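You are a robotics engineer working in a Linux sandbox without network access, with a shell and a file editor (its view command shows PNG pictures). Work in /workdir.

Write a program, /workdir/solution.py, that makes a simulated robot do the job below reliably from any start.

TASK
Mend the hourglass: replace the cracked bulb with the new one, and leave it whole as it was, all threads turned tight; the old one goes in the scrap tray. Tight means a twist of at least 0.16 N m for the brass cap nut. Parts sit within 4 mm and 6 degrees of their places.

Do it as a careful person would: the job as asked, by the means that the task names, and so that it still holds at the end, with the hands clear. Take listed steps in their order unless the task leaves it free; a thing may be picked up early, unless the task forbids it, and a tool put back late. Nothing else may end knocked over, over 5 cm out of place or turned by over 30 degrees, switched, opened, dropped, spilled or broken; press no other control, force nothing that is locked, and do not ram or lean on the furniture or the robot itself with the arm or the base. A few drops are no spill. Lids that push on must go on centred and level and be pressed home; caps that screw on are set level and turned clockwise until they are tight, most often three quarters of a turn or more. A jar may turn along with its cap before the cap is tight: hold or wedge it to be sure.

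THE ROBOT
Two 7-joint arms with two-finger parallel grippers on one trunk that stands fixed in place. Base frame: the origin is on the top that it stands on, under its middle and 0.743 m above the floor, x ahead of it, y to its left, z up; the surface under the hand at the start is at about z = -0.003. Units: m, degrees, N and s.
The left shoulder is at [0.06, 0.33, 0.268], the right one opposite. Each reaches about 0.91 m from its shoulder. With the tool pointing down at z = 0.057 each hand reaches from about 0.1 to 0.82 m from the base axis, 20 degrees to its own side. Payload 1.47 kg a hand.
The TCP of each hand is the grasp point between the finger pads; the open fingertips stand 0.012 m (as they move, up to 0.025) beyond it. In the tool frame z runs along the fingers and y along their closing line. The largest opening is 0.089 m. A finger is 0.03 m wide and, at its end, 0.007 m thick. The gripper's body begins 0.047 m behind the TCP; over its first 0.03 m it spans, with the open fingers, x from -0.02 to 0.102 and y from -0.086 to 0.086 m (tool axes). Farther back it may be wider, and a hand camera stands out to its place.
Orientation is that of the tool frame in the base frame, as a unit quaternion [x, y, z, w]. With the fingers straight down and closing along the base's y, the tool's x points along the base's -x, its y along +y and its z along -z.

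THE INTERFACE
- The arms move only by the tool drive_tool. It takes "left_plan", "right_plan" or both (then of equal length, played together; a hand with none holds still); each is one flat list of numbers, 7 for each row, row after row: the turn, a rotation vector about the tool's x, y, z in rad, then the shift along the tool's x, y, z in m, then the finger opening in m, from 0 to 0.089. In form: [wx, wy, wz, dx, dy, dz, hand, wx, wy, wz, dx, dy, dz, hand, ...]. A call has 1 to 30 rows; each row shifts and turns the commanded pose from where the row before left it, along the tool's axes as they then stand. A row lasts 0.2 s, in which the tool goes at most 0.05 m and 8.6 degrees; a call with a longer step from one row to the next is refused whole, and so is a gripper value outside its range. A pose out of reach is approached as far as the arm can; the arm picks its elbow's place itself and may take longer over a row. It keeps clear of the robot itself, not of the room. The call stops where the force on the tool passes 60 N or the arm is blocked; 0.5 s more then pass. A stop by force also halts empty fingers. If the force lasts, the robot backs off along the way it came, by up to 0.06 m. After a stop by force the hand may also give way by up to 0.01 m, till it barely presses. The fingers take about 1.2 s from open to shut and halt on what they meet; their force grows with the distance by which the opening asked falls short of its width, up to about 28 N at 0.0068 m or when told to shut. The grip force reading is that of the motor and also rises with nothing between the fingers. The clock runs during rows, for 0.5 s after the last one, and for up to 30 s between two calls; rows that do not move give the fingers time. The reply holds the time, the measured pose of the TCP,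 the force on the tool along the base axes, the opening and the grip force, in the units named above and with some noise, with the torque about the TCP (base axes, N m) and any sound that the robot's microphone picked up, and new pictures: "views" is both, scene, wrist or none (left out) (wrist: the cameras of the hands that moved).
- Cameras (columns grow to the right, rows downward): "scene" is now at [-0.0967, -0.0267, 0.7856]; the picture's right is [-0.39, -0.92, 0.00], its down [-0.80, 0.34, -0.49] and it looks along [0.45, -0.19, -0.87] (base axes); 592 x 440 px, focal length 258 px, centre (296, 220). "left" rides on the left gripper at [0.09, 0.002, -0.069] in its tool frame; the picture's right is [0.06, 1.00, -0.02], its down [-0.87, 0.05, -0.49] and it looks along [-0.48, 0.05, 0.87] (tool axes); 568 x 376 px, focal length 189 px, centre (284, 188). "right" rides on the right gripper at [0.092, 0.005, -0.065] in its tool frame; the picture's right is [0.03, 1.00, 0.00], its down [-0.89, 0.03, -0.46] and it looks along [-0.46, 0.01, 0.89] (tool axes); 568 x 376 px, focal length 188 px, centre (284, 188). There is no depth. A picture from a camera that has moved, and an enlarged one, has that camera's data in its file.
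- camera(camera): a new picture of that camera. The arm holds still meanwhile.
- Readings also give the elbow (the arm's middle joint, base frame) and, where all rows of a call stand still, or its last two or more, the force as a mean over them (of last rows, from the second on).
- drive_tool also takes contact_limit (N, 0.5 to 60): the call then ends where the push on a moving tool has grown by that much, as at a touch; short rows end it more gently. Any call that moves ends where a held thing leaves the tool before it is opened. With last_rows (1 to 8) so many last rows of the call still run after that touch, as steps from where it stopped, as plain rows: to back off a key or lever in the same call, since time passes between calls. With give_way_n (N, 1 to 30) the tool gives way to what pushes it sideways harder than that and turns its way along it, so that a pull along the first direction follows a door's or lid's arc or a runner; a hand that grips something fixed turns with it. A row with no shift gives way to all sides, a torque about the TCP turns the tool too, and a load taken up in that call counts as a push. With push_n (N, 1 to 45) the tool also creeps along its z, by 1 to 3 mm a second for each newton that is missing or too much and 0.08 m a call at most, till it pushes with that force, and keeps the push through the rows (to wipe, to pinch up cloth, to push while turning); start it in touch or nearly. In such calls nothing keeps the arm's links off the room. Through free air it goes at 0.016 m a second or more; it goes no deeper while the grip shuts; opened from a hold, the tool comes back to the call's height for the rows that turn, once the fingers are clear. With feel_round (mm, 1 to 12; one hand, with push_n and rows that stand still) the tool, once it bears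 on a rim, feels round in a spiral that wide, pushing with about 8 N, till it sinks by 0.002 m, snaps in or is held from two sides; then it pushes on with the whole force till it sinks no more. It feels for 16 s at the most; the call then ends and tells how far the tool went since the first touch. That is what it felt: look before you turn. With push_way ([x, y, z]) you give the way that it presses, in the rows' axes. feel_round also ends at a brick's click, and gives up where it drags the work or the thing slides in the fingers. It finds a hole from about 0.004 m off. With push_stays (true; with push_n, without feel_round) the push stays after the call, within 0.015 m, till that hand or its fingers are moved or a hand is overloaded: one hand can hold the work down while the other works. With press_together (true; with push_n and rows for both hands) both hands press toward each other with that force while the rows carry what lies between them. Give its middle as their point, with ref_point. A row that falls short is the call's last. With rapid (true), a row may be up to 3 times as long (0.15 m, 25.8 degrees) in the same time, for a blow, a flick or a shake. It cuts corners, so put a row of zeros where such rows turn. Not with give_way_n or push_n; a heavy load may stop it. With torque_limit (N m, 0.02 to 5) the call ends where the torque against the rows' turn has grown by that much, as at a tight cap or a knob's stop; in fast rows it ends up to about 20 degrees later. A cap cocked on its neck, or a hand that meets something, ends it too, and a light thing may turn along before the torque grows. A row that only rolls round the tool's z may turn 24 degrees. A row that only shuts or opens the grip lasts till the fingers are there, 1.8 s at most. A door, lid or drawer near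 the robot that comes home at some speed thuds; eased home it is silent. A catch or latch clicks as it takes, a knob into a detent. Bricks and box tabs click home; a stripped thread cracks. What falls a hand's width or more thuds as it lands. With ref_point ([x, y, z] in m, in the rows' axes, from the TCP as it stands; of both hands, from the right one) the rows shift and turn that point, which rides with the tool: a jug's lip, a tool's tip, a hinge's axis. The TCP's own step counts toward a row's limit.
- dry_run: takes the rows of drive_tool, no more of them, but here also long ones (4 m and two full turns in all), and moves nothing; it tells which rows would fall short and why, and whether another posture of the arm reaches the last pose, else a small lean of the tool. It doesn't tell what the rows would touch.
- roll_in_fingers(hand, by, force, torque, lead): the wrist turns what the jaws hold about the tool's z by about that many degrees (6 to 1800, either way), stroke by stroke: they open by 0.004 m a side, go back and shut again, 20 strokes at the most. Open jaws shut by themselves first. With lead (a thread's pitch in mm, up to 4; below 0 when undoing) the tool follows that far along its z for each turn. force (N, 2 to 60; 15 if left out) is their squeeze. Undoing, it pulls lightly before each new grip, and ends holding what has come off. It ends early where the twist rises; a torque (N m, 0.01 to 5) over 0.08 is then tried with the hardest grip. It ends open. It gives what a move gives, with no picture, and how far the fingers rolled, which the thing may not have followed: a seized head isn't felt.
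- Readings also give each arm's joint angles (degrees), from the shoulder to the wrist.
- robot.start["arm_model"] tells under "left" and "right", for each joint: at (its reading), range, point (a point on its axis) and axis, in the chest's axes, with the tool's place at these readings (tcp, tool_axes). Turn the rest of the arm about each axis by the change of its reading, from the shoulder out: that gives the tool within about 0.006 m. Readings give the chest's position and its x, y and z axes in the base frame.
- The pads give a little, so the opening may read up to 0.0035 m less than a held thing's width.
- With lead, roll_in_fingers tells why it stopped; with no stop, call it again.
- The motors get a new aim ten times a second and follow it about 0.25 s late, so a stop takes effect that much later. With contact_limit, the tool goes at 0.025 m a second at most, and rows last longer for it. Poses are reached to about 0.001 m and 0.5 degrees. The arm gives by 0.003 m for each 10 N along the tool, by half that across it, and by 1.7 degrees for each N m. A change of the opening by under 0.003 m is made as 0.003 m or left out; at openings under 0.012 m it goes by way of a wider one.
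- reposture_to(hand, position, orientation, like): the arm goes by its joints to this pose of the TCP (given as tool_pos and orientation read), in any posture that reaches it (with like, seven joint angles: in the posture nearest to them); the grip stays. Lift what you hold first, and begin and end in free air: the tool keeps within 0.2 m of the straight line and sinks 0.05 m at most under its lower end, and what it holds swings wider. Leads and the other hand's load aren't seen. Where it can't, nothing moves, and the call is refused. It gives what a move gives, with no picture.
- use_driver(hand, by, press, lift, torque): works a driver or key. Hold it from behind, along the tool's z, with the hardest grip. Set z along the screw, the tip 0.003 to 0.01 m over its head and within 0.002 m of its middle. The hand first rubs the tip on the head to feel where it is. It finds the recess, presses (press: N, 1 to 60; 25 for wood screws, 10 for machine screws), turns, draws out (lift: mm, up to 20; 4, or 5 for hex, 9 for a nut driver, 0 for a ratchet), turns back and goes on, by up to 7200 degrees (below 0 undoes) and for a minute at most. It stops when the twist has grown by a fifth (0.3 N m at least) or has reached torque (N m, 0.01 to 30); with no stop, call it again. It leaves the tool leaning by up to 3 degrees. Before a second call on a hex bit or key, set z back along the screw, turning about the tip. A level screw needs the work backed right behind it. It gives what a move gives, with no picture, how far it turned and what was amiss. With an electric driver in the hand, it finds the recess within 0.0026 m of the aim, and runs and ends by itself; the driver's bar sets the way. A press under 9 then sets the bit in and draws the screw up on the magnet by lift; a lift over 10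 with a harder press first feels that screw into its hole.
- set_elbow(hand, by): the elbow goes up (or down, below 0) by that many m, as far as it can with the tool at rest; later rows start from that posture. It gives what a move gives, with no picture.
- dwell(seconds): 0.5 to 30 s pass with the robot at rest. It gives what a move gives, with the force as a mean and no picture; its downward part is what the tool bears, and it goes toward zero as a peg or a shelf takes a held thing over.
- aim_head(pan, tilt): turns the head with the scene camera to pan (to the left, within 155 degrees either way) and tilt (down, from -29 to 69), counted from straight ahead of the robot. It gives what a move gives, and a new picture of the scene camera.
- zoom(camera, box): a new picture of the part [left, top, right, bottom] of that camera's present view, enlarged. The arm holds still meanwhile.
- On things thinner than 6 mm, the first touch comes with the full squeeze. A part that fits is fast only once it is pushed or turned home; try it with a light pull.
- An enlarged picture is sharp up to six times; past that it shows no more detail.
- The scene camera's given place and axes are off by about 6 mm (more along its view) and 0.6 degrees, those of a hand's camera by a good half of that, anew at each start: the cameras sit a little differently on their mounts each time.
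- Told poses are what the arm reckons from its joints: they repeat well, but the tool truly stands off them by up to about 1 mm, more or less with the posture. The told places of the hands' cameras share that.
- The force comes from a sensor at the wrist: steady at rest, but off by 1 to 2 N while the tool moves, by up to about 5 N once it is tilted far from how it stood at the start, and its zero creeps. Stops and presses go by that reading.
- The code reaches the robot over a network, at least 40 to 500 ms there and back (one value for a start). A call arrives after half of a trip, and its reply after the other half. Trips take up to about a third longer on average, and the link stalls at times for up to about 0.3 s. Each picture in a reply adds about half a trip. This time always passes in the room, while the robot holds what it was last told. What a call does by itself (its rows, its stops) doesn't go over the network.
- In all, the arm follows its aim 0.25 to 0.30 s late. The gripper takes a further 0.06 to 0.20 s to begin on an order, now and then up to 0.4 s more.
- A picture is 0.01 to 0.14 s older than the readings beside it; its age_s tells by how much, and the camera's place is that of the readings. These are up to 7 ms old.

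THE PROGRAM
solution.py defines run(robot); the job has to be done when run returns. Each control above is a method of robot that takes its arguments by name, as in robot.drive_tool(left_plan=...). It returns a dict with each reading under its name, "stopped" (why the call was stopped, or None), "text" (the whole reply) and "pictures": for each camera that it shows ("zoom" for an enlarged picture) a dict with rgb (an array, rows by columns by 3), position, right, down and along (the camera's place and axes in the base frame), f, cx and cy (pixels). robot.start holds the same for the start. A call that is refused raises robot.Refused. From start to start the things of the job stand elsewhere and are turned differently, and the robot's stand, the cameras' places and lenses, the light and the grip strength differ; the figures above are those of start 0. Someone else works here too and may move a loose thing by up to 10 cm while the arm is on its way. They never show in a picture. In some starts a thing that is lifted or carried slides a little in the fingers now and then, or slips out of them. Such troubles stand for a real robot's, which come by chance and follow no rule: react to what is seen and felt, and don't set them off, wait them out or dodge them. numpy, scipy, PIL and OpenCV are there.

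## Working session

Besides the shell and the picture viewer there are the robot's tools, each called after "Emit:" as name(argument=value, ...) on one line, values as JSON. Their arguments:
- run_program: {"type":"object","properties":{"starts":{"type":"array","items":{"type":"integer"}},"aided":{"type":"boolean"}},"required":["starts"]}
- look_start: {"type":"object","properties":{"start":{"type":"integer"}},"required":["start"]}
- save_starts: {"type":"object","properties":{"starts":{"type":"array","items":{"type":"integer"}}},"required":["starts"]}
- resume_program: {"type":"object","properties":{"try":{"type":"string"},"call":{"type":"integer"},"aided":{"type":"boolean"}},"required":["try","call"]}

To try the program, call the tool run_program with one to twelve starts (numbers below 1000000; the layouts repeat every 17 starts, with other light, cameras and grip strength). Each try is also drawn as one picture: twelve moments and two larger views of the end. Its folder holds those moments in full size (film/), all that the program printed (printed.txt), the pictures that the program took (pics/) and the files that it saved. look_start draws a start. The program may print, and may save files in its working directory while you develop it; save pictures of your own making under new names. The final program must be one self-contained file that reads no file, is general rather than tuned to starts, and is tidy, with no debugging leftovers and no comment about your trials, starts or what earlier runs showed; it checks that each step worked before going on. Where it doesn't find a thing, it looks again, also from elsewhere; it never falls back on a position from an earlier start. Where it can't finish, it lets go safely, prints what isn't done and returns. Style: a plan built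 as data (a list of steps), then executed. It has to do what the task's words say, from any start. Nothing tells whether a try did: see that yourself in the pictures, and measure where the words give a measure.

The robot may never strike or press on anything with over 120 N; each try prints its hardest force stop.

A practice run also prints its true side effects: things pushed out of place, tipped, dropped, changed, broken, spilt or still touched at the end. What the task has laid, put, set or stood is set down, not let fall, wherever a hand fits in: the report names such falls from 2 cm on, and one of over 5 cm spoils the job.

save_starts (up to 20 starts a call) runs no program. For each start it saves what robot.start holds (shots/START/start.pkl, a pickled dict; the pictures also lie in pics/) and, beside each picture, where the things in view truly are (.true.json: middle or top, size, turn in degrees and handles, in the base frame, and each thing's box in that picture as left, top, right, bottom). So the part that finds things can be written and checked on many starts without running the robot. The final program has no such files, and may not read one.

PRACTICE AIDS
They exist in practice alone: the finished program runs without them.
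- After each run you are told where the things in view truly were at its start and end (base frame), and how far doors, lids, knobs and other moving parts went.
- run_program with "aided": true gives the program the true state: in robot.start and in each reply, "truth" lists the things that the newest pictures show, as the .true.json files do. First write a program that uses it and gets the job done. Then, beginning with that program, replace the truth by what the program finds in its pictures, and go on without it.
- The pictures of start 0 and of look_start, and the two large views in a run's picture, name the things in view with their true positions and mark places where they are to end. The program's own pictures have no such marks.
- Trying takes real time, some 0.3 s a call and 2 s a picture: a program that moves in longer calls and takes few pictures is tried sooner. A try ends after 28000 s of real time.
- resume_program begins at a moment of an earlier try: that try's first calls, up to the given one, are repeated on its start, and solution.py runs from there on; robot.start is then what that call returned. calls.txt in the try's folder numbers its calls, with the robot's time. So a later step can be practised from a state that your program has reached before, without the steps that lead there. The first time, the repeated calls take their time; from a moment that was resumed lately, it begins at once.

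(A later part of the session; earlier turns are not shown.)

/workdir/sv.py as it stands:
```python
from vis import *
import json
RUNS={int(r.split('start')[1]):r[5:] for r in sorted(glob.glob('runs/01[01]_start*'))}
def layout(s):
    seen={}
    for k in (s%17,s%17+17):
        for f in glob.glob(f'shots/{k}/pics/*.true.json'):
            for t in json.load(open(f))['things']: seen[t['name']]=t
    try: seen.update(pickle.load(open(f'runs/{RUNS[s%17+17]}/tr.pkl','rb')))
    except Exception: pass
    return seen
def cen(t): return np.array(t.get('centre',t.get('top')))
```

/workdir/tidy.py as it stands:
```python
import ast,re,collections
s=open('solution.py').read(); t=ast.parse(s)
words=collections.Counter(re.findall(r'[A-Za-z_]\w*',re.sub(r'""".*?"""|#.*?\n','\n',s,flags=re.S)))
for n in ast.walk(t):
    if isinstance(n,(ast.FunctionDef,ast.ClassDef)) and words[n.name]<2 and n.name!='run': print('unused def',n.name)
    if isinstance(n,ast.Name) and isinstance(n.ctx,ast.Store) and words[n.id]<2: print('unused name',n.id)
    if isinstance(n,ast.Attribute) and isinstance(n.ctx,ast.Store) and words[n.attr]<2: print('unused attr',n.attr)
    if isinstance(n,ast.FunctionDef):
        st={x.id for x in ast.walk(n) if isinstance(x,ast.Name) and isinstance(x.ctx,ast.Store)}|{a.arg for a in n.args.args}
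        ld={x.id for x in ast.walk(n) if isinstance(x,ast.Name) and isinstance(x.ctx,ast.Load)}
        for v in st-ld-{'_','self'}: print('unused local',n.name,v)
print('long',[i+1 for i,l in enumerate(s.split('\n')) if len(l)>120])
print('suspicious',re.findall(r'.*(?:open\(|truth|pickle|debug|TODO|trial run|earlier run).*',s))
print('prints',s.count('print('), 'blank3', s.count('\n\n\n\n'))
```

View /workdir/v/end.png

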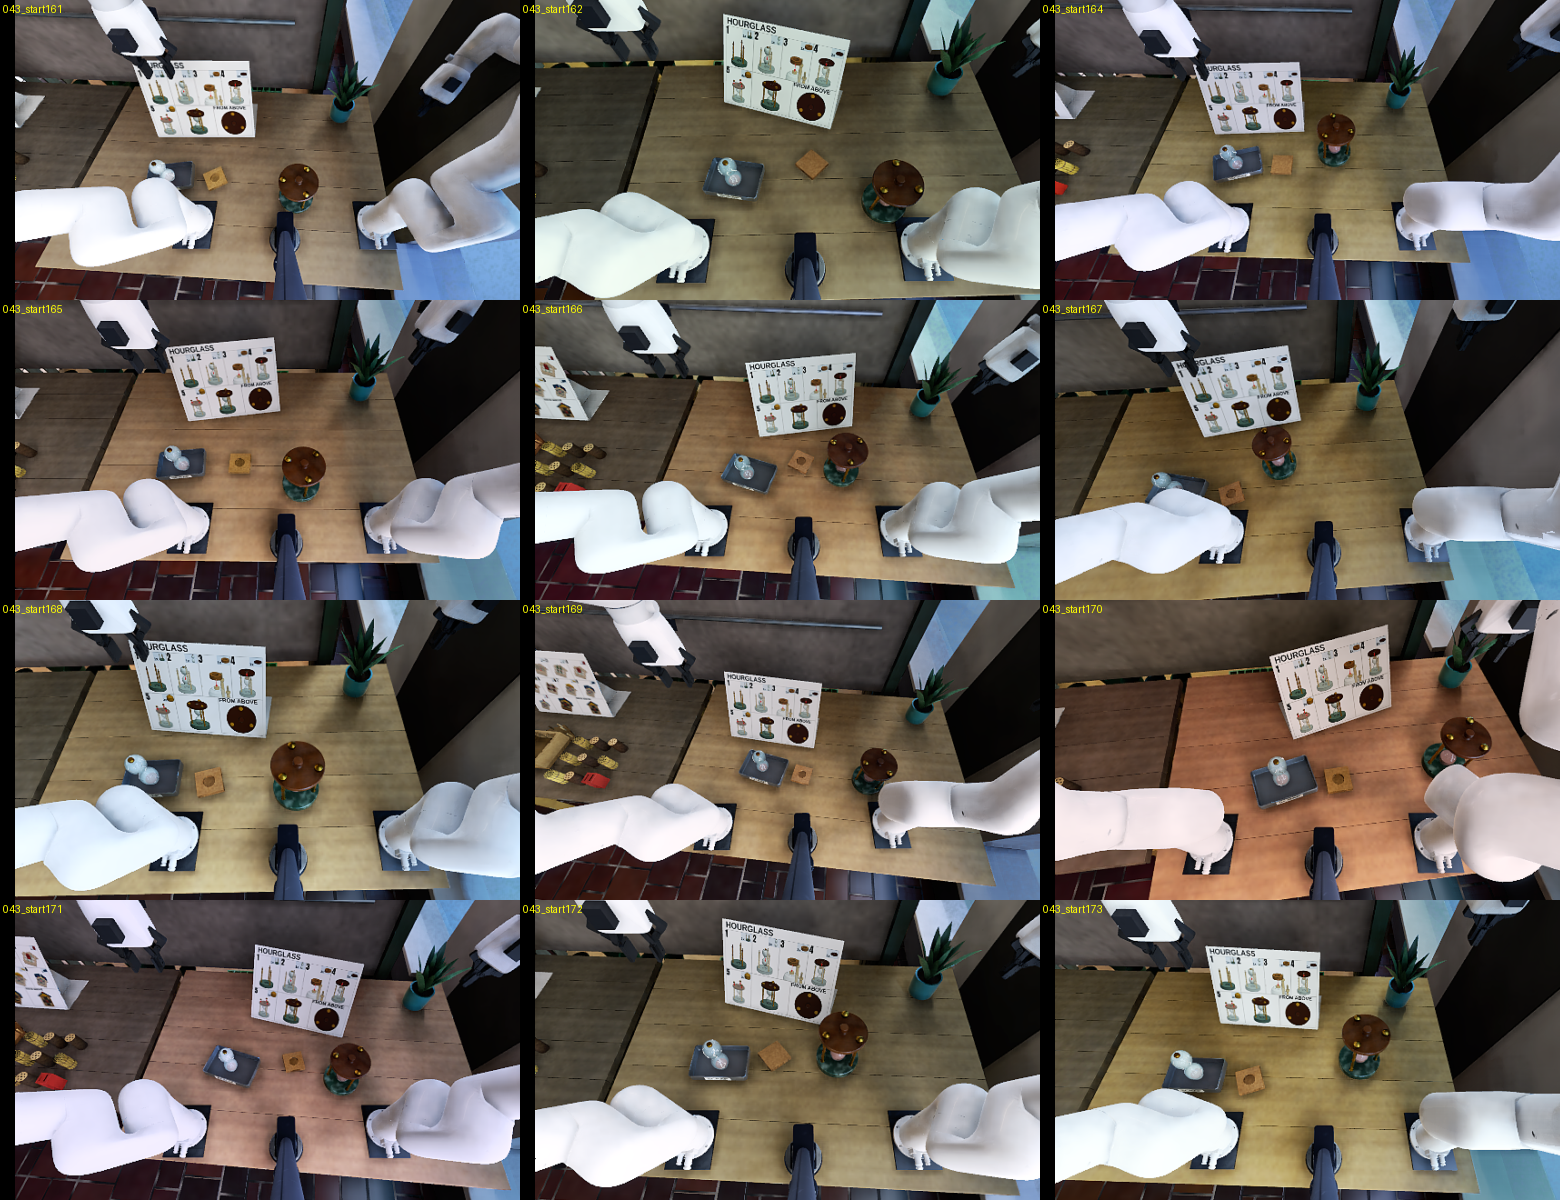

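Emit:
run_program(starts=[174,175,176,177,178,179,180,181,182,183,184,185])

```text
start 174: the program ran to its end; ended at 1327 s after 620 calls; force stops 0; side effects: none; picture: runs/044_start174/film.png
truly, at the start (base frame, m): 
truly, at the end (base frame, m): 
The hourglass is mended.

start 175: the program ran to its end; ended at 1773 s after 819 calls; force stops 0; side effects: none; picture: runs/044_start175/film.png
truly, at the start (base frame, m): hourglass stand middle [0.227, -0.201, 0.083], turned -92.0 degrees; new bulb middle [0.264, -0.041, 0.062], turned -114.0 degrees; walnut top plate middle [0.227, -0.201, 0.17], turned -92.0 degrees; brass cap nut middle [0.279, -0.202, 0.174], turned -92.0 degrees; brass cap nut middle [0.202, -0.155, 0.174], turned -92.0 degrees; brass cap nut middle [0.199, -0.245, 0.174], turned -92.0 degrees; cracked bulb middle [0.227, -0.201, 0.082], turned -92.0 degrees; scrap top [0.314, 0.29, -0.003], turned -109.0 degrees; leaflet middle [0.6, 0.013, 0.125], turned -93.0 degrees; cork rest middle [0.319, 0.092, 0.001], turned -102.0 degrees; aloe plant middle [0.599, -0.476, 0.141], turned -97.0 degrees
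truly, at the end (base frame, m): hourglass stand middle [0.226, -0.201, 0.083], turned -92.0 degrees; new bulb middle [0.226, -0.202, 0.082], turned 121.0 degrees; cork collar middle [0.226, -0.201, 0.148], turned -89.0 degrees; walnut top plate middle [0.226, -0.201, 0.17], turned -92.0 degrees; brass cap nut middle [0.279, -0.203, 0.174], turned -126.0 degrees; brass cap nut middle [0.201, -0.155, 0.174], turned 109.0 degrees; brass cap nut middle [0.199, -0.246, 0.174], turned 126.0 degrees; cracked bulb middle [0.311, 0.289, 0.065], turned -39.0 degrees; scrap top [0.314, 0.29, -0.003], turned -109.0 degrees; aloe plant middle [0.599, -0.476, 0.141], turned -97.0 degrees; scrap tray middle [0.314, 0.29, 0.009], turned -109.0 degrees
The hourglass is mended.

start 176: the program ran to its end; ended at 1416 s after 702 calls; force stops 0; side effects: none; picture: runs/044_start176/film.png
truly, at the start (base frame, m): hourglass stand middle [0.162, 0.108, 0.081], turned -69.0 degrees; new bulb middle [0.328, 0.286, 0.06], turned 122.0 degrees; walnut top plate middle [0.162, 0.108, 0.169], turned -69.0 degrees; brass cap nut middle [0.211, 0.127, 0.173], turned -69.0 degrees; brass cap nut middle [0.12, 0.141, 0.173], turned -69.0 degrees; brass cap nut middle [0.154, 0.056, 0.173], turned -69.0 degrees; scrap top [0.28, 0.475, -0.005], turned -90.0 degrees; scrap tray middle [0.28, 0.475, 0.007], turned -90.0 degrees; leaflet middle [0.482, 0.275, 0.119], turned -93.0 degrees; aloe plant middle [0.597, -0.257, 0.139], turned -95.0 degrees; cork rest middle [0.313, 0.204, -0.001], turned -88.0 degrees
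truly, at the end (base frame, m): hourglass stand middle [0.163, 0.105, 0.081], turned -69.0 degrees; new bulb middle [0.162, 0.105, 0.08], turned -124.0 degrees; cork collar middle [0.162, 0.105, 0.147], turned 106.0 degrees; walnut top plate middle [0.163, 0.105, 0.169], turned -68.0 degrees; brass cap nut middle [0.212, 0.125, 0.173], turned -143.0 degrees; brass cap nut middle [0.122, 0.138, 0.173], turned -158.0 degrees; brass cap nut middle [0.155, 0.053, 0.173], turned 146.0 degrees; cracked bulb middle [0.276, 0.471, 0.064], turned 3.0 degrees; scrap top [0.28, 0.475, -0.005], turned -90.0 degrees; leaflet middle [0.482, 0.275, 0.119], turned -93.0 degrees; aloe plant middle [0.597, -0.257, 0.139], turned -95.0 degrees; cork rest middle [0.313, 0.204, -0.001], turned -88.0 degrees
The hourglass is mended.

start 177: the program ran to its end; ended at 1491 s after 711 calls; force stops 0; side effects: none; picture: runs/044_start177/film.png
truly, at the start (base frame, m): hourglass stand middle [0.288, 0.044, 0.083], turned -69.0 degrees; new bulb middle [0.358, 0.288, 0.062], turned 169.0 degrees; walnut top plate middle [0.288, 0.044, 0.172], turned -69.0 degrees; brass cap nut middle [0.338, 0.063, 0.177], turned -69.0 degrees; brass cap nut middle [0.247, 0.078, 0.177], turned -69.0 degrees; brass cap nut middle [0.28, -0.008, 0.177], turned -69.0 degrees; cracked bulb middle [0.288, 0.044, 0.083], turned -69.0 degrees; scrap top [0.238, 0.472, -0.003], turned -85.0 degrees; leaflet middle [0.535, 0.27, 0.121], turned -86.0 degrees; scrap tray middle [0.238, 0.472, 0.008], turned -85.0 degrees
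truly, at the end (base frame, m): hourglass stand middle [0.289, 0.043, 0.083], turned -69.0 degrees; new bulb middle [0.288, 0.043, 0.083], turned -78.0 degrees; walnut top plate middle [0.289, 0.043, 0.172], turned -69.0 degrees; brass cap nut middle [0.338, 0.063, 0.177], turned -171.0 degrees; brass cap nut middle [0.247, 0.076, 0.177], turned -144.0 degrees; brass cap nut middle [0.281, -0.01, 0.177], turned -96.0 degrees; cracked bulb middle [0.238, 0.47, 0.066], turned 5.0 degrees; scrap top [0.238, 0.472, -0.003], turned -85.0 degrees; leaflet middle [0.535, 0.27, 0.121], turned -86.0 degrees; cork rest middle [0.247, 0.248, 0.001], turned 89.0 degrees; aloe plant middle [0.602, -0.261, 0.14], turned -91.0 degrees
The hourglass is mended.

start 178: the program ran to its end; ended at 1254 s after 669 calls; force stops 0; side effects: none; picture: runs/044_start178/film.png
truly, at the start (base frame, m): hourglass stand middle [0.159, -0.041, 0.077], turned -125.0 degrees; new bulb middle [0.103, 0.127, 0.056], turned -158.0 degrees; walnut top plate middle [0.159, -0.041, 0.161], turned -125.0 degrees; brass cap nut middle [0.201, -0.07, 0.165], turned -125.0 degrees; brass cap nut middle [0.163, 0.009, 0.165], turned -125.0 degrees; brass cap nut middle [0.113, -0.063, 0.165], turned -125.0 degrees; scrap top [0.237, 0.463, -0.005], turned -82.0 degrees; leaflet middle [0.543, 0.359, 0.13], turned -90.0 degrees; cork rest middle [0.235, 0.285, -0.002], turned -62.0 degrees; aloe plant middle [0.569, -0.25, 0.138], turned -93.0 degrees
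truly, at the end (base frame, m): hourglass stand middle [0.159, -0.04, 0.077], turned -125.0 degrees; new bulb middle [0.159, -0.04, 0.076], turned -159.0 degrees; cork collar middle [0.159, -0.04, 0.139], turned -125.0 degrees; walnut top plate middle [0.159, -0.041, 0.161], turned -125.0 degrees; brass cap nut middle [0.201, -0.069, 0.165], turned 52.0 degrees; brass cap nut middle [0.163, 0.01, 0.165], turned 59.0 degrees; brass cap nut middle [0.114, -0.062, 0.165], turned 54.0 degrees; cracked bulb middle [0.239, 0.471, 0.06], turned 8.0 degrees; scrap top [0.237, 0.463, -0.005], turned -82.0 degrees; leaflet middle [0.543, 0.359, 0.13], turned -90.0 degrees; aloe plant middle [0.569, -0.25, 0.138], turned -93.0 degrees; cork rest middle [0.235, 0.285, -0.002], turned -62.0 degrees
The hourglass is mended.

start 179: the program ran to its end; ended at 1622 s after 809 calls; force stops 0; side effects: none; picture: runs/044_start179/film.png
truly, at the start (base frame, m): hourglass stand middle [0.188, -0.239, 0.076], turned -87.0 degrees; new bulb middle [0.323, -0.168, 0.056], turned -95.0 degrees; walnut top plate middle [0.188, -0.239, 0.158], turned -87.0 degrees; brass cap nut middle [0.238, -0.236, 0.162], turned -87.0 degrees; brass cap nut middle [0.161, -0.197, 0.162], turned -87.0 degrees; cracked bulb middle [0.188, -0.239, 0.075], turned -87.0 degrees; scrap top [0.264, 0.217, -0.004], turned -99.0 degrees; leaflet middle [0.609, 0.073, 0.12], turned -108.0 degrees; cork rest middle [0.319, -0.025, -0.001], turned -134.0 degrees
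truly, at the end (base frame, m): hourglass stand middle [0.189, -0.239, 0.076], turned -87.0 degrees; new bulb middle [0.189, -0.24, 0.075], turned -96.0 degrees; cork collar middle [0.189, -0.24, 0.138], turned 121.0 degrees; walnut top plate middle [0.189, -0.239, 0.158], turned -87.0 degrees; brass cap nut middle [0.239, -0.237, 0.162], turned -1.0 degrees; brass cap nut middle [0.162, -0.198, 0.162], turned 6.0 degrees; brass cap nut middle [0.167, -0.284, 0.162], turned 22.0 degrees; cracked bulb middle [0.263, 0.218, 0.06], turned -59.0 degrees; scrap top [0.264, 0.217, -0.004], turned -99.0 degrees; aloe plant middle [0.649, -0.503, 0.139], turned -89.0 degrees; scrap tray middle [0.264, 0.217, 0.008], turned -99.0 degrees
The hourglass is mended.

start 180: the program ran to its end; ended at 1415 s after 701 calls; force stops 0; side effects: none; picture: runs/044_start180/film.png
truly, at the start (base frame, m): hourglass stand middle [0.321, -0.139, 0.09], turned -66.0 degrees; new bulb middle [0.258, 0.085, 0.068], turned 100.0 degrees; walnut top plate middle [0.321, -0.139, 0.182], turned -66.0 degrees; brass cap nut middle [0.371, -0.117, 0.187], turned -66.0 degrees; brass cap nut middle [0.276, -0.107, 0.187], turned -66.0 degrees; brass cap nut middle [0.315, -0.194, 0.187], turned -66.0 degrees; cracked bulb middle [0.321, -0.139, 0.089], turned -66.0 degrees; scrap top [0.297, 0.377, 0.0], turned -80.0 degrees; leaflet middle [0.519, 0.193, 0.133], turned -90.0 degrees; cork rest middle [0.31, 0.176, 0.004], turned -116.0 degrees
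truly, at the end (base frame, m): hourglass stand middle [0.321, -0.139, 0.09], turned -66.0 degrees; new bulb middle [0.321, -0.14, 0.089], turned 115.0 degrees; walnut top plate middle [0.321, -0.139, 0.182], turned -66.0 degrees; brass cap nut middle [0.372, -0.116, 0.187], turned -175.0 degrees; brass cap nut middle [0.276, -0.106, 0.187], turned 16.0 degrees; brass cap nut middle [0.315, -0.194, 0.187], turned 3.0 degrees; cracked bulb middle [0.299, 0.375, 0.072], turned -4.0 degrees; scrap top [0.297, 0.377, 0.0], turned -80.0 degrees; leaflet middle [0.519, 0.193, 0.133], turned -90.0 degrees; scrap tray middle [0.297, 0.377, 0.012], turned -80.0 degrees
The hourglass is mended.

start 181: the program ran to its end; ended at 1558 s after 774 calls; force stops 0; side effects: none; picture: runs/044_start181/film.png
truly, at the start (base frame, m): hourglass stand middle [0.359, -0.049, 0.089], turned -79.0 degrees; new bulb middle [0.4, 0.176, 0.068], turned 154.0 degrees; walnut top plate middle [0.359, -0.049, 0.178], turned -79.0 degrees; brass cap nut middle [0.412, -0.039, 0.183], turned -79.0 degrees; brass cap nut middle [0.324, -0.009, 0.183], turned -79.0 degrees; brass cap nut middle [0.342, -0.1, 0.183], turned -79.0 degrees; cracked bulb middle [0.359, -0.049, 0.088], turned -79.0 degrees; scrap top [0.301, 0.346, 0.002], turned -75.0 degrees; leaflet middle [0.559, 0.285, 0.125], turned -88.0 degrees; cork rest middle [0.301, 0.167, 0.006], turned -92.0 degrees
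truly, at the end (base frame, m): hourglass stand middle [0.36, -0.049, 0.089], turned -79.0 degrees; new bulb middle [0.36, -0.049, 0.088], turned -86.0 degrees; cork collar middle [0.36, -0.048, 0.156], turned -81.0 degrees; walnut top plate middle [0.36, -0.049, 0.178], turned -79.0 degrees; brass cap nut middle [0.412, -0.039, 0.183], turned 35.0 degrees; brass cap nut middle [0.324, -0.009, 0.183], turned 27.0 degrees; brass cap nut middle [0.342, -0.1, 0.183], turned 20.0 degrees; cracked bulb middle [0.299, 0.35, 0.072], turned -26.0 degrees; scrap top [0.301, 0.346, 0.002], turned -75.0 degrees; leaflet middle [0.559, 0.285, 0.125], turned -88.0 degrees; scrap tray middle [0.301, 0.346, 0.014], turned -75.0 degrees; cork rest middle [0.301, 0.167, 0.006], turned -92.0 degrees
The hourglass is mended.

start 182: the program ran to its end; ended at 1599 s after 755 calls; force stops 0; side effects: none; picture: runs/044_start182/film.png
truly, at the start (base frame, m): hourglass stand middle [0.21, -0.053, 0.084], turned -139.0 degrees; new bulb middle [0.395, 0.128, 0.063], turned -61.0 degrees; walnut top plate middle [0.21, -0.053, 0.171], turned -139.0 degrees; brass cap nut middle [0.244, -0.093, 0.175], turned -139.0 degrees; brass cap nut middle [0.227, -0.004, 0.175], turned -139.0 degrees; brass cap nut middle [0.159, -0.063, 0.175], turned -139.0 degrees; cracked bulb middle [0.21, -0.053, 0.083], turned -139.0 degrees; scrap top [0.292, 0.404, -0.001], turned -84.0 degrees; cork rest middle [0.298, 0.18, 0.003], turned -90.0 degrees; leaflet middle [0.626, 0.238, 0.123], turned -82.0 degrees
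truly, at the end (base frame, m): hourglass stand middle [0.209, -0.053, 0.084], turned -138.0 degrees; new bulb middle [0.209, -0.054, 0.083], turned -138.0 degrees; cork collar middle [0.21, -0.054, 0.149], turned -130.0 degrees; walnut top plate middle [0.209, -0.052, 0.171], turned -139.0 degrees; brass cap nut middle [0.244, -0.092, 0.175], turned 51.0 degrees; brass cap nut middle [0.226, -0.003, 0.175], turned 48.0 degrees; brass cap nut middle [0.158, -0.063, 0.175], turned -85.0 degrees; cracked bulb middle [0.298, 0.41, 0.067], turned -14.0 degrees; scrap top [0.292, 0.404, -0.001], turned -84.0 degrees; aloe plant middle [0.658, -0.326, 0.142], turned -90.0 degrees; scrap tray middle [0.292, 0.404, 0.01], turned -84.0 degrees; leaflet middle [0.626, 0.238, 0.123], turned -82.0 degrees
The hourglass is mended.

start 183: the program ran to its end; ended at 1336 s after 657 calls; force stops 0; side effects: none; picture: runs/044_start183/film.png
truly, at the start (base frame, m): hourglass stand middle [0.282, -0.145, 0.082], turned -146.0 degrees; new bulb middle [0.115, -0.048, 0.061], turned 4.0 degrees; walnut top plate middle [0.282, -0.145, 0.168], turned -146.0 degrees; brass cap nut middle [0.311, -0.188, 0.173], turned -146.0 degrees; brass cap nut middle [0.305, -0.098, 0.173], turned -146.0 degrees; brass cap nut middle [0.23, -0.149, 0.173], turned -146.0 degrees; cracked bulb middle [0.282, -0.145, 0.081], turned -146.0 degrees; scrap top [0.267, 0.211, -0.003], turned -108.0 degrees; cork rest middle [0.323, 0.012, 0.001], turned -117.0 degrees; leaflet middle [0.572, 0.002, 0.124], turned -82.0 degrees; scrap tray middle [0.267, 0.211, 0.008], turned -108.0 degrees
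truly, at the end (base frame, m): hourglass stand middle [0.28, -0.146, 0.082], turned -146.0 degrees; new bulb middle [0.281, -0.146, 0.081], turned -39.0 degrees; walnut top plate middle [0.281, -0.145, 0.168], turned -146.0 degrees; brass cap nut middle [0.31, -0.189, 0.173], turned 8.0 degrees; brass cap nut middle [0.303, -0.099, 0.173], turned -32.0 degrees; brass cap nut middle [0.228, -0.149, 0.173], turned -36.0 degrees; cracked bulb middle [0.263, 0.217, 0.064], turned -60.0 degrees; scrap top [0.267, 0.211, -0.003], turned -108.0 degrees; aloe plant middle [0.603, -0.53, 0.14], turned -93.0 degrees; scrap tray middle [0.267, 0.211, 0.008], turned -108.0 degrees
The hourglass is mended.

start 184: the program ran to its end; ended at 1293 s after 687 calls; force stops 0; side effects: none; picture: runs/044_start184/film.png
truly, at the start (base frame, m): hourglass stand middle [0.316, 0.166, 0.079], turned -58.0 degrees; new bulb middle [0.336, 0.278, 0.059], turned -79.0 degrees; walnut top plate middle [0.316, 0.166, 0.161], turned -58.0 degrees; brass cap nut middle [0.358, 0.192, 0.165], turned -58.0 degrees; brass cap nut middle [0.273, 0.189, 0.165], turned -58.0 degrees; brass cap nut middle [0.318, 0.117, 0.165], turned -58.0 degrees; cracked bulb middle [0.316, 0.166, 0.078], turned -58.0 degrees; scrap top [0.204, 0.521, -0.001], turned -100.0 degrees; scrap tray middle [0.204, 0.521, 0.011], turned -100.0 degrees; leaflet middle [0.581, 0.314, 0.123], turned -78.0 degrees; cork rest middle [0.197, 0.331, 0.003], turned -67.0 degrees
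truly, at the end (base frame, m): hourglass stand middle [0.317, 0.165, 0.079], turned -58.0 degrees; new bulb middle [0.318, 0.165, 0.078], turned -161.0 degrees; cork collar middle [0.318, 0.165, 0.14], turned -27.0 degrees; walnut top plate middle [0.316, 0.165, 0.161], turned -58.0 degrees; brass cap nut middle [0.358, 0.191, 0.165], turned -22.0 degrees; brass cap nut middle [0.273, 0.189, 0.165], turned 63.0 degrees; brass cap nut middle [0.318, 0.116, 0.165], turned 12.0 degrees; cracked bulb middle [0.203, 0.519, 0.063], turned 143.0 degrees; scrap top [0.204, 0.521, -0.001], turned -100.0 degrees; leaflet middle [0.581, 0.314, 0.123], turned -78.0 degrees
The hourglass is mended.

start 185: the program ran to its end; ended at 1358 s after 683 calls; force stops 0; side effects: none; picture: runs/044_start185/film.png
truly, at the start (base frame, m): hourglass stand middle [0.213, -0.026, 0.09], turned -77.0 degrees; new bulb middle [0.145, 0.095, 0.067], turned -67.0 degrees; walnut top plate middle [0.213, -0.026, 0.182], turned -77.0 degrees; brass cap nut middle [0.267, -0.014, 0.186], turned -77.0 degrees; brass cap nut middle [0.176, 0.015, 0.186], turned -77.0 degrees; brass cap nut middle [0.197, -0.079, 0.186], turned -77.0 degrees; cracked bulb middle [0.213, -0.026, 0.089], turned -77.0 degrees; scrap top [0.249, 0.442, -0.001], turned -88.0 degrees; leaflet middle [0.528, 0.279, 0.129], turned -95.0 degrees; cork rest middle [0.238, 0.256, 0.004], turned -75.0 degrees
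truly, at the end (base frame, m): hourglass stand middle [0.214, -0.027, 0.09], turned -78.0 degrees; new bulb middle [0.215, -0.027, 0.089], turned 99.0 degrees; cork collar middle [0.215, -0.027, 0.158], turned -76.0 degrees; walnut top plate middle [0.215, -0.027, 0.182], turned -78.0 degrees; brass cap nut middle [0.268, -0.015, 0.186], turned 30.0 degrees; brass cap nut middle [0.177, 0.014, 0.186], turned 96.0 degrees; brass cap nut middle [0.197, -0.08, 0.186], turned -93.0 degrees; cracked bulb middle [0.251, 0.447, 0.072], turned 1.0 degrees; scrap top [0.249, 0.442, -0.001], turned -88.0 degrees; leaflet middle [0.528, 0.279, 0.129], turned -95.0 degrees; cork rest middle [0.238, 0.256, 0.004], turned -75.0 degrees; scrap tray middle [0.249, 0.442, 0.012], turned -88.0 degrees
The hourglass is mended.
```

```bash
cd /workdir && cmp solution.py final_b.py && cmp solution.py runs/044_start185/solution.py && echo same-file
python - <<'E'
from PIL import Image, ImageDraw
import glob,collections,json
fs=[sorted(glob.glob(d+'/film/*.png'))[-1] for d in sorted(glob.glob('runs/044_*'))]
W=Image.new('RGB',(3*520,4*300))
for k,f in enumerate(fs):
    W.paste(Image.open(f).convert('RGB').crop((36,40,556,340)),((k%3)*520,(k//3)*300)); ImageDraw.Draw(W).text(((k%3)*520+3,(k//3)*300+3),f.split('/')[1],fill=(255,255,0))
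W.save('v/end2.png')
for d in sorted(glob.glob('runs/04[34]_*')):
    c=[l.split() for l in open(d+'/calls.txt')]
    print(d[9:],'wide pictures at calls',[int(x[0]) for x in c if x[3]=='camera' and int(x[0])>40])
E
python - <<'E'
import sv
print('layout 7 cork rest', {k:v for k,v in sv.layout(24).get('cork rest',{}).items() if k in('centre','yaw')})
E
cat pm.py
```

```text
same-file
start161 wide pictures at calls [41, 252, 254, 277, 279, 292, 294, 441, 443]
start162 wide pictures at calls [41, 320, 322, 342, 344, 359, 361]
start164 wide pictures at calls [264, 266, 294, 296, 314, 317]
start165 wide pictures at calls [239, 241, 263, 266, 278, 280, 371, 373]
start166 wide pictures at calls [233, 235, 256, 258, 270, 272]
start167 wide pictures at calls [240, 242, 266, 268, 287, 289, 475, 477]
start168 wide pictures at calls [237, 240, 263, 265, 277, 279]
start169 wide pictures at calls [41, 315, 317, 338, 340, 353, 355, 476, 478]
start170 wide pictures at calls [252, 254, 281, 283, 293, 295, 497, 499]
start171 wide pictures at calls [41, 300, 302, 324, 326, 343, 345]
start172 wide pictures at calls [278, 280, 302, 304, 320, 322]
start173 wide pictures at calls [229, 231, 255, 258, 268, 270]
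start174 wide pictures at calls [228, 231, 254, 256, 268, 270]
start175 wide pictures at calls [45, 47, 305, 307, 328, 330, 343, 345, 417, 419]
start176 wide pictures at calls [41, 272, 274, 292, 295, 309, 311]
start177 wide pictures at calls [251, 253, 277, 279, 291, 293, 404, 406]
start178 wide pictures at calls [252, 255, 277, 279, 296, 298]
start179 wide pictures at calls [41, 287, 289, 312, 314, 327, 329]
start180 wide pictures at calls [243, 245, 268, 270, 282, 284]
start181 wide pictures at calls [268, 270, 292, 294, 316, 318]
start182 wide pictures at calls [222, 225, 249, 252, 264, 266]
start183 wide pictures at calls [229, 231, 250, 252, 264, 266]
start184 wide pictures at calls [239, 241, 259, 261, 278, 280]
start185 wide pictures at calls [244, 246, 267, 270, 282, 284]
layout 7 cork rest {'centre': [0.247, 0.248, 0.001], 'yaw': 89.0}
"""pm.py RUN FROM TO [cols] -> v/p.png montage of the program's own pictures"""
import sys,glob,cv2,numpy as np
fs=sorted(glob.glob(f'runs/{sys.argv[1]}/pics/*.png'))
fs=[f for f in fs if int(sys.argv[2])<=int(f.split('/')[-1].split('_')[0])<=int(sys.argv[3])]
c=int(sys.argv[4]) if len(sys.argv)>4 else 5; w=1500//c; h=w*2//3
ims=[cv2.putText(cv2.resize(cv2.imread(f),(w,h),interpolation=cv2.INTER_AREA),f.split('/')[-1][:-4],(3,14),0,.5,(0,255,255),1) for f in fs]
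ims+=[np.zeros((h,w,3),np.uint8)]*(-len(ims)%c)
cv2.imwrite('v/p.png',np.vstack([np.hstack(ims[i:i+c]) for i in range(0,len(ims),c)]))
```

View /workdir/v/end2.png

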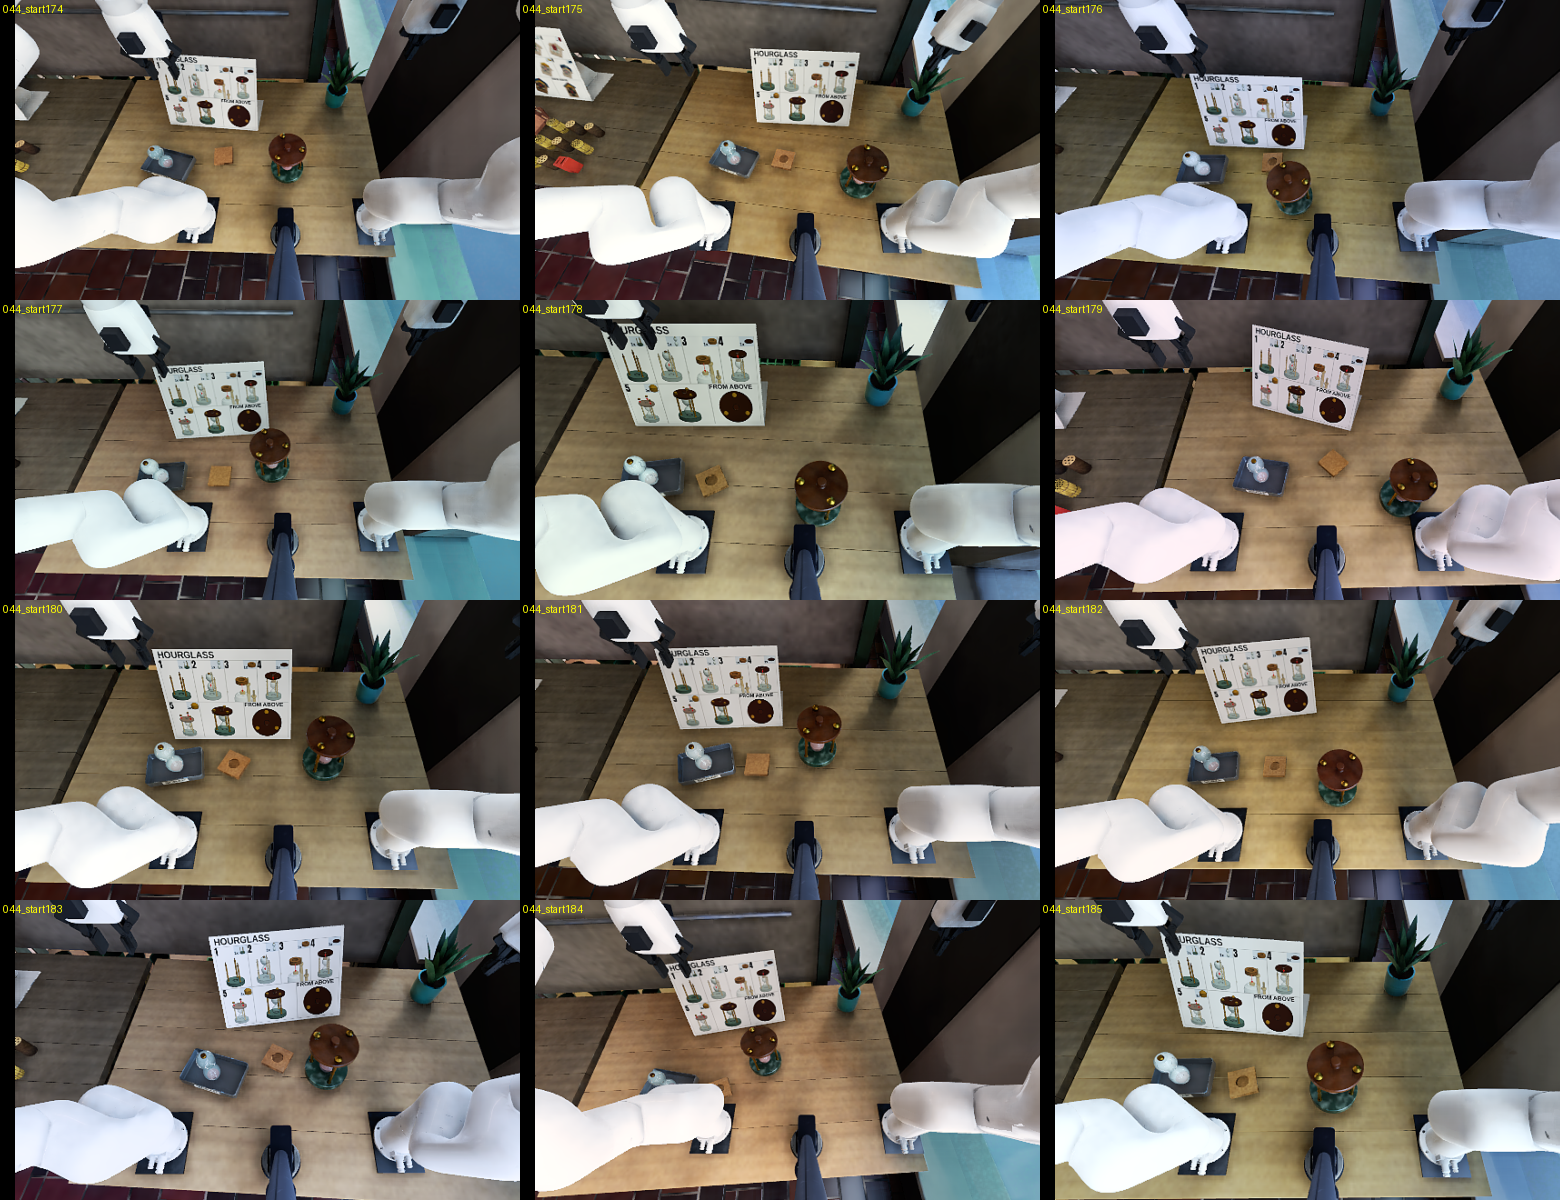

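View /workdir/runs/044_start174/film.png

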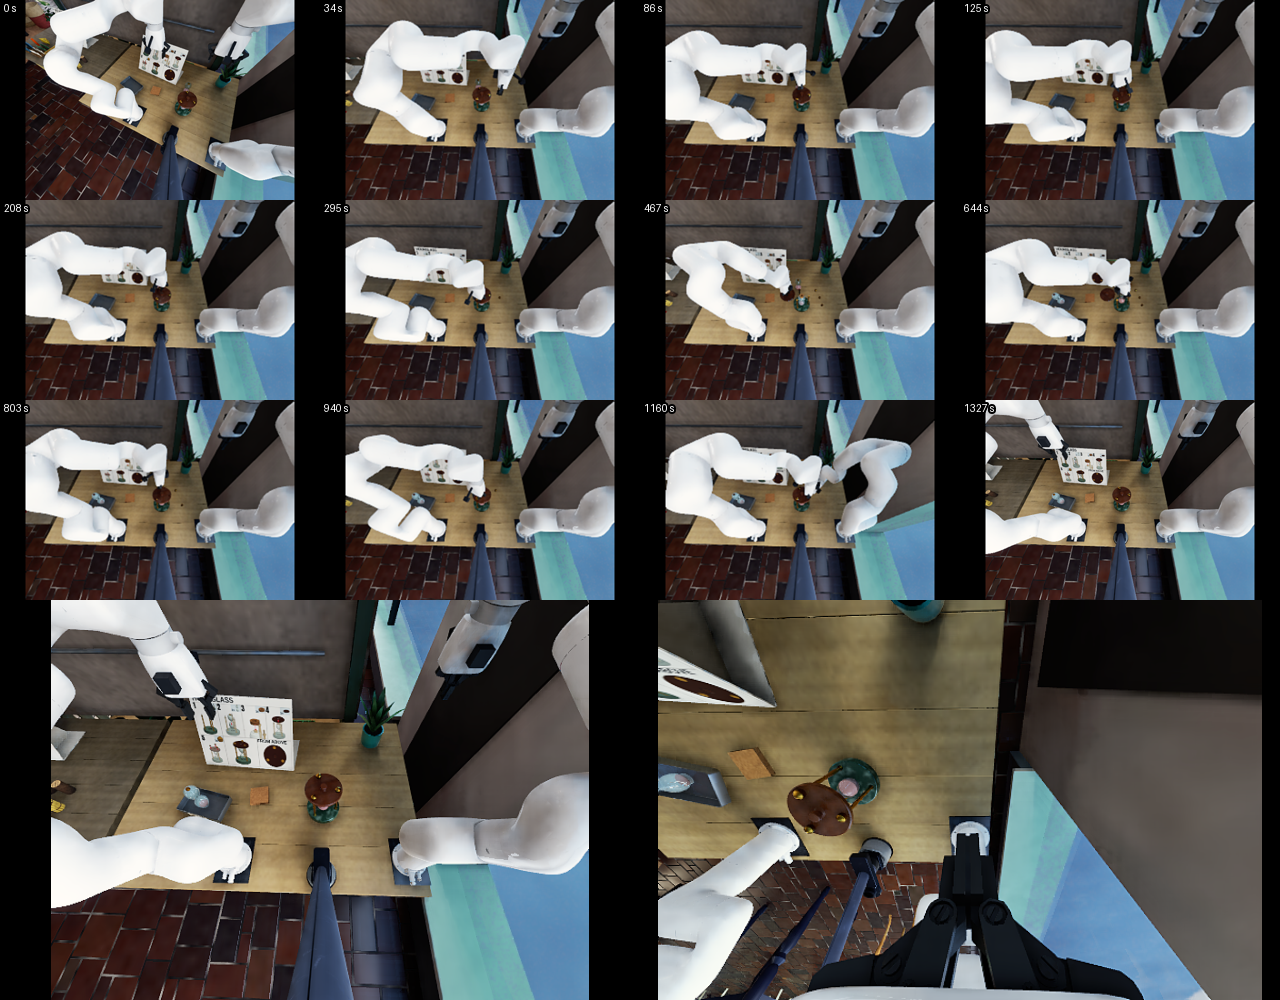

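```bash
cd /workdir && python - <<'E'
import glob,cv2,numpy as np
rows=[]
for r in ['043_start161','043_start165','043_start167','043_start169','043_start170','044_start175','044_start177']:
    fs=sorted(glob.glob(f'runs/{r}/pics/*.png'),key=lambda f:int(f.split('/')[-1].split('_')[0]))
    k=max(i for i,f in enumerate(fs) if 'zoom' not in f)
    rows.append(np.hstack([cv2.putText(cv2.resize(cv2.imread(f),(180,120),interpolation=cv2.INTER_AREA),r[-3:]+' '+f.split('/')[-1][:-4],(3,12),0,.4,(0,255,255),1) for f in fs[k-7:k+2]]))
cv2.imwrite('v/p.png',np.vstack(rows))
E
python tidy.py; grep -n "^import\|^from" solution.py; grep -n -i "start [0-9]\|batch\|trial\|layout\|practice" solution.py
```

```text
unused def __str__
long []
suspicious []
prints 2 blank3 0
7:from contextlib import suppress
8:from dataclasses import dataclass
9:from functools import cached_property
10:from itertools import product
12:import cv2
13:import numpy as np
14:from scipy.spatial.transform import Rotation
323:        trial = Pose(pose.origin, turned(turn * UP) @ pose.axes, size * pose.scale)
326:            shares *= colour_shares(views, colour, trial.point(points) + (origins - pose.origin)[:, None])
330:        scores = shares[likely] * edge_scores(views, outline, trial, origins[likely], step)
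332:            best, best_score = Pose(origins[likely[scores.argmax()]], trial.axes, trial.scale), scores.max()
376:        trial = posed(steps)
377:        return np.concatenate([((view.project(trial.point(bits)) - edges) * normals).sum(1) / width
```

View /workdir/v/p.png

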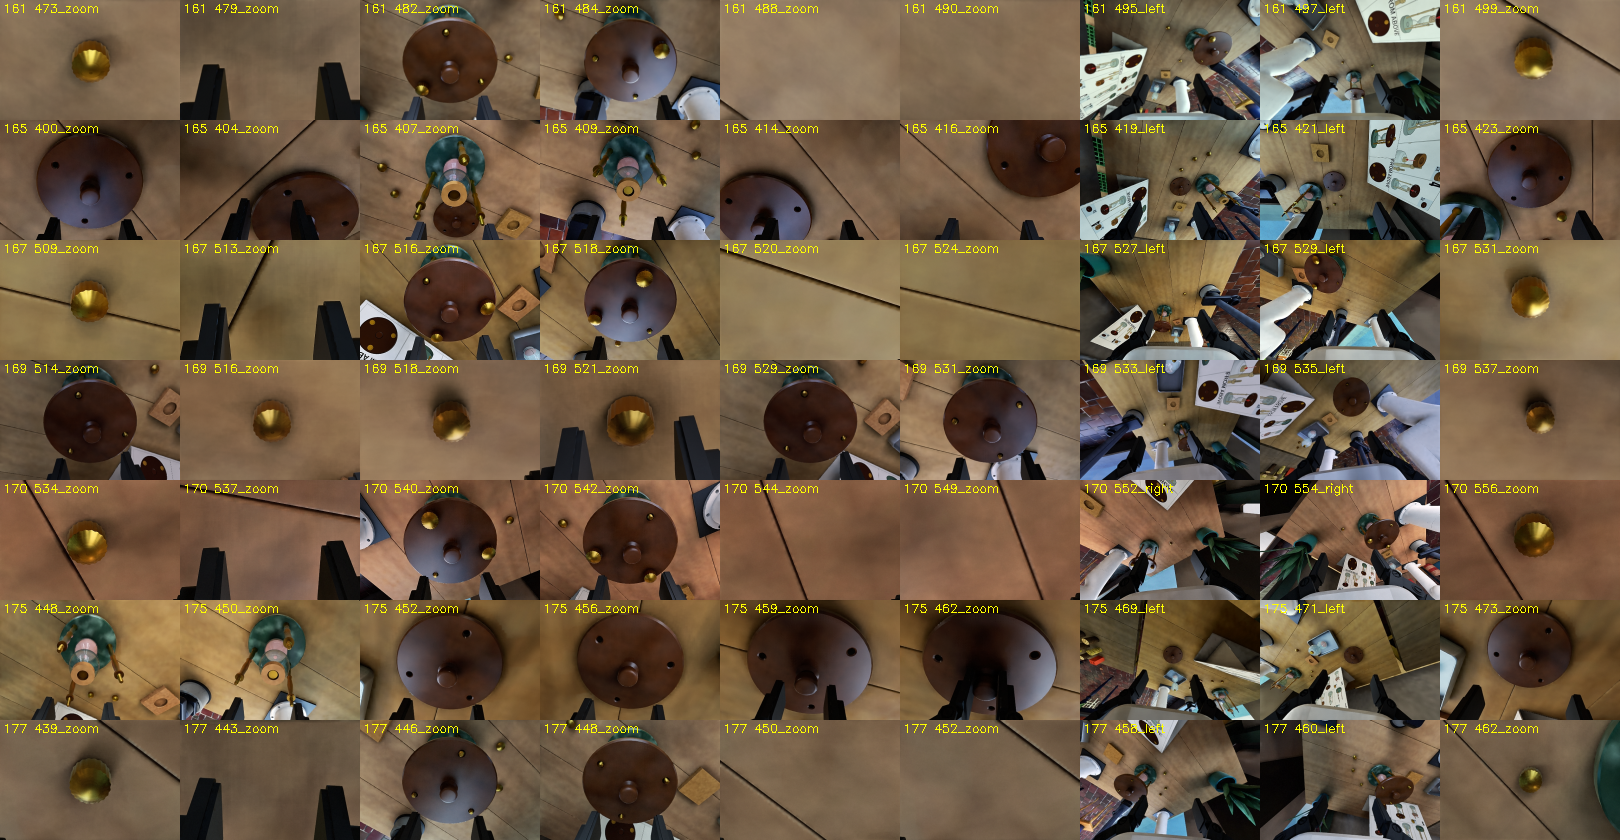

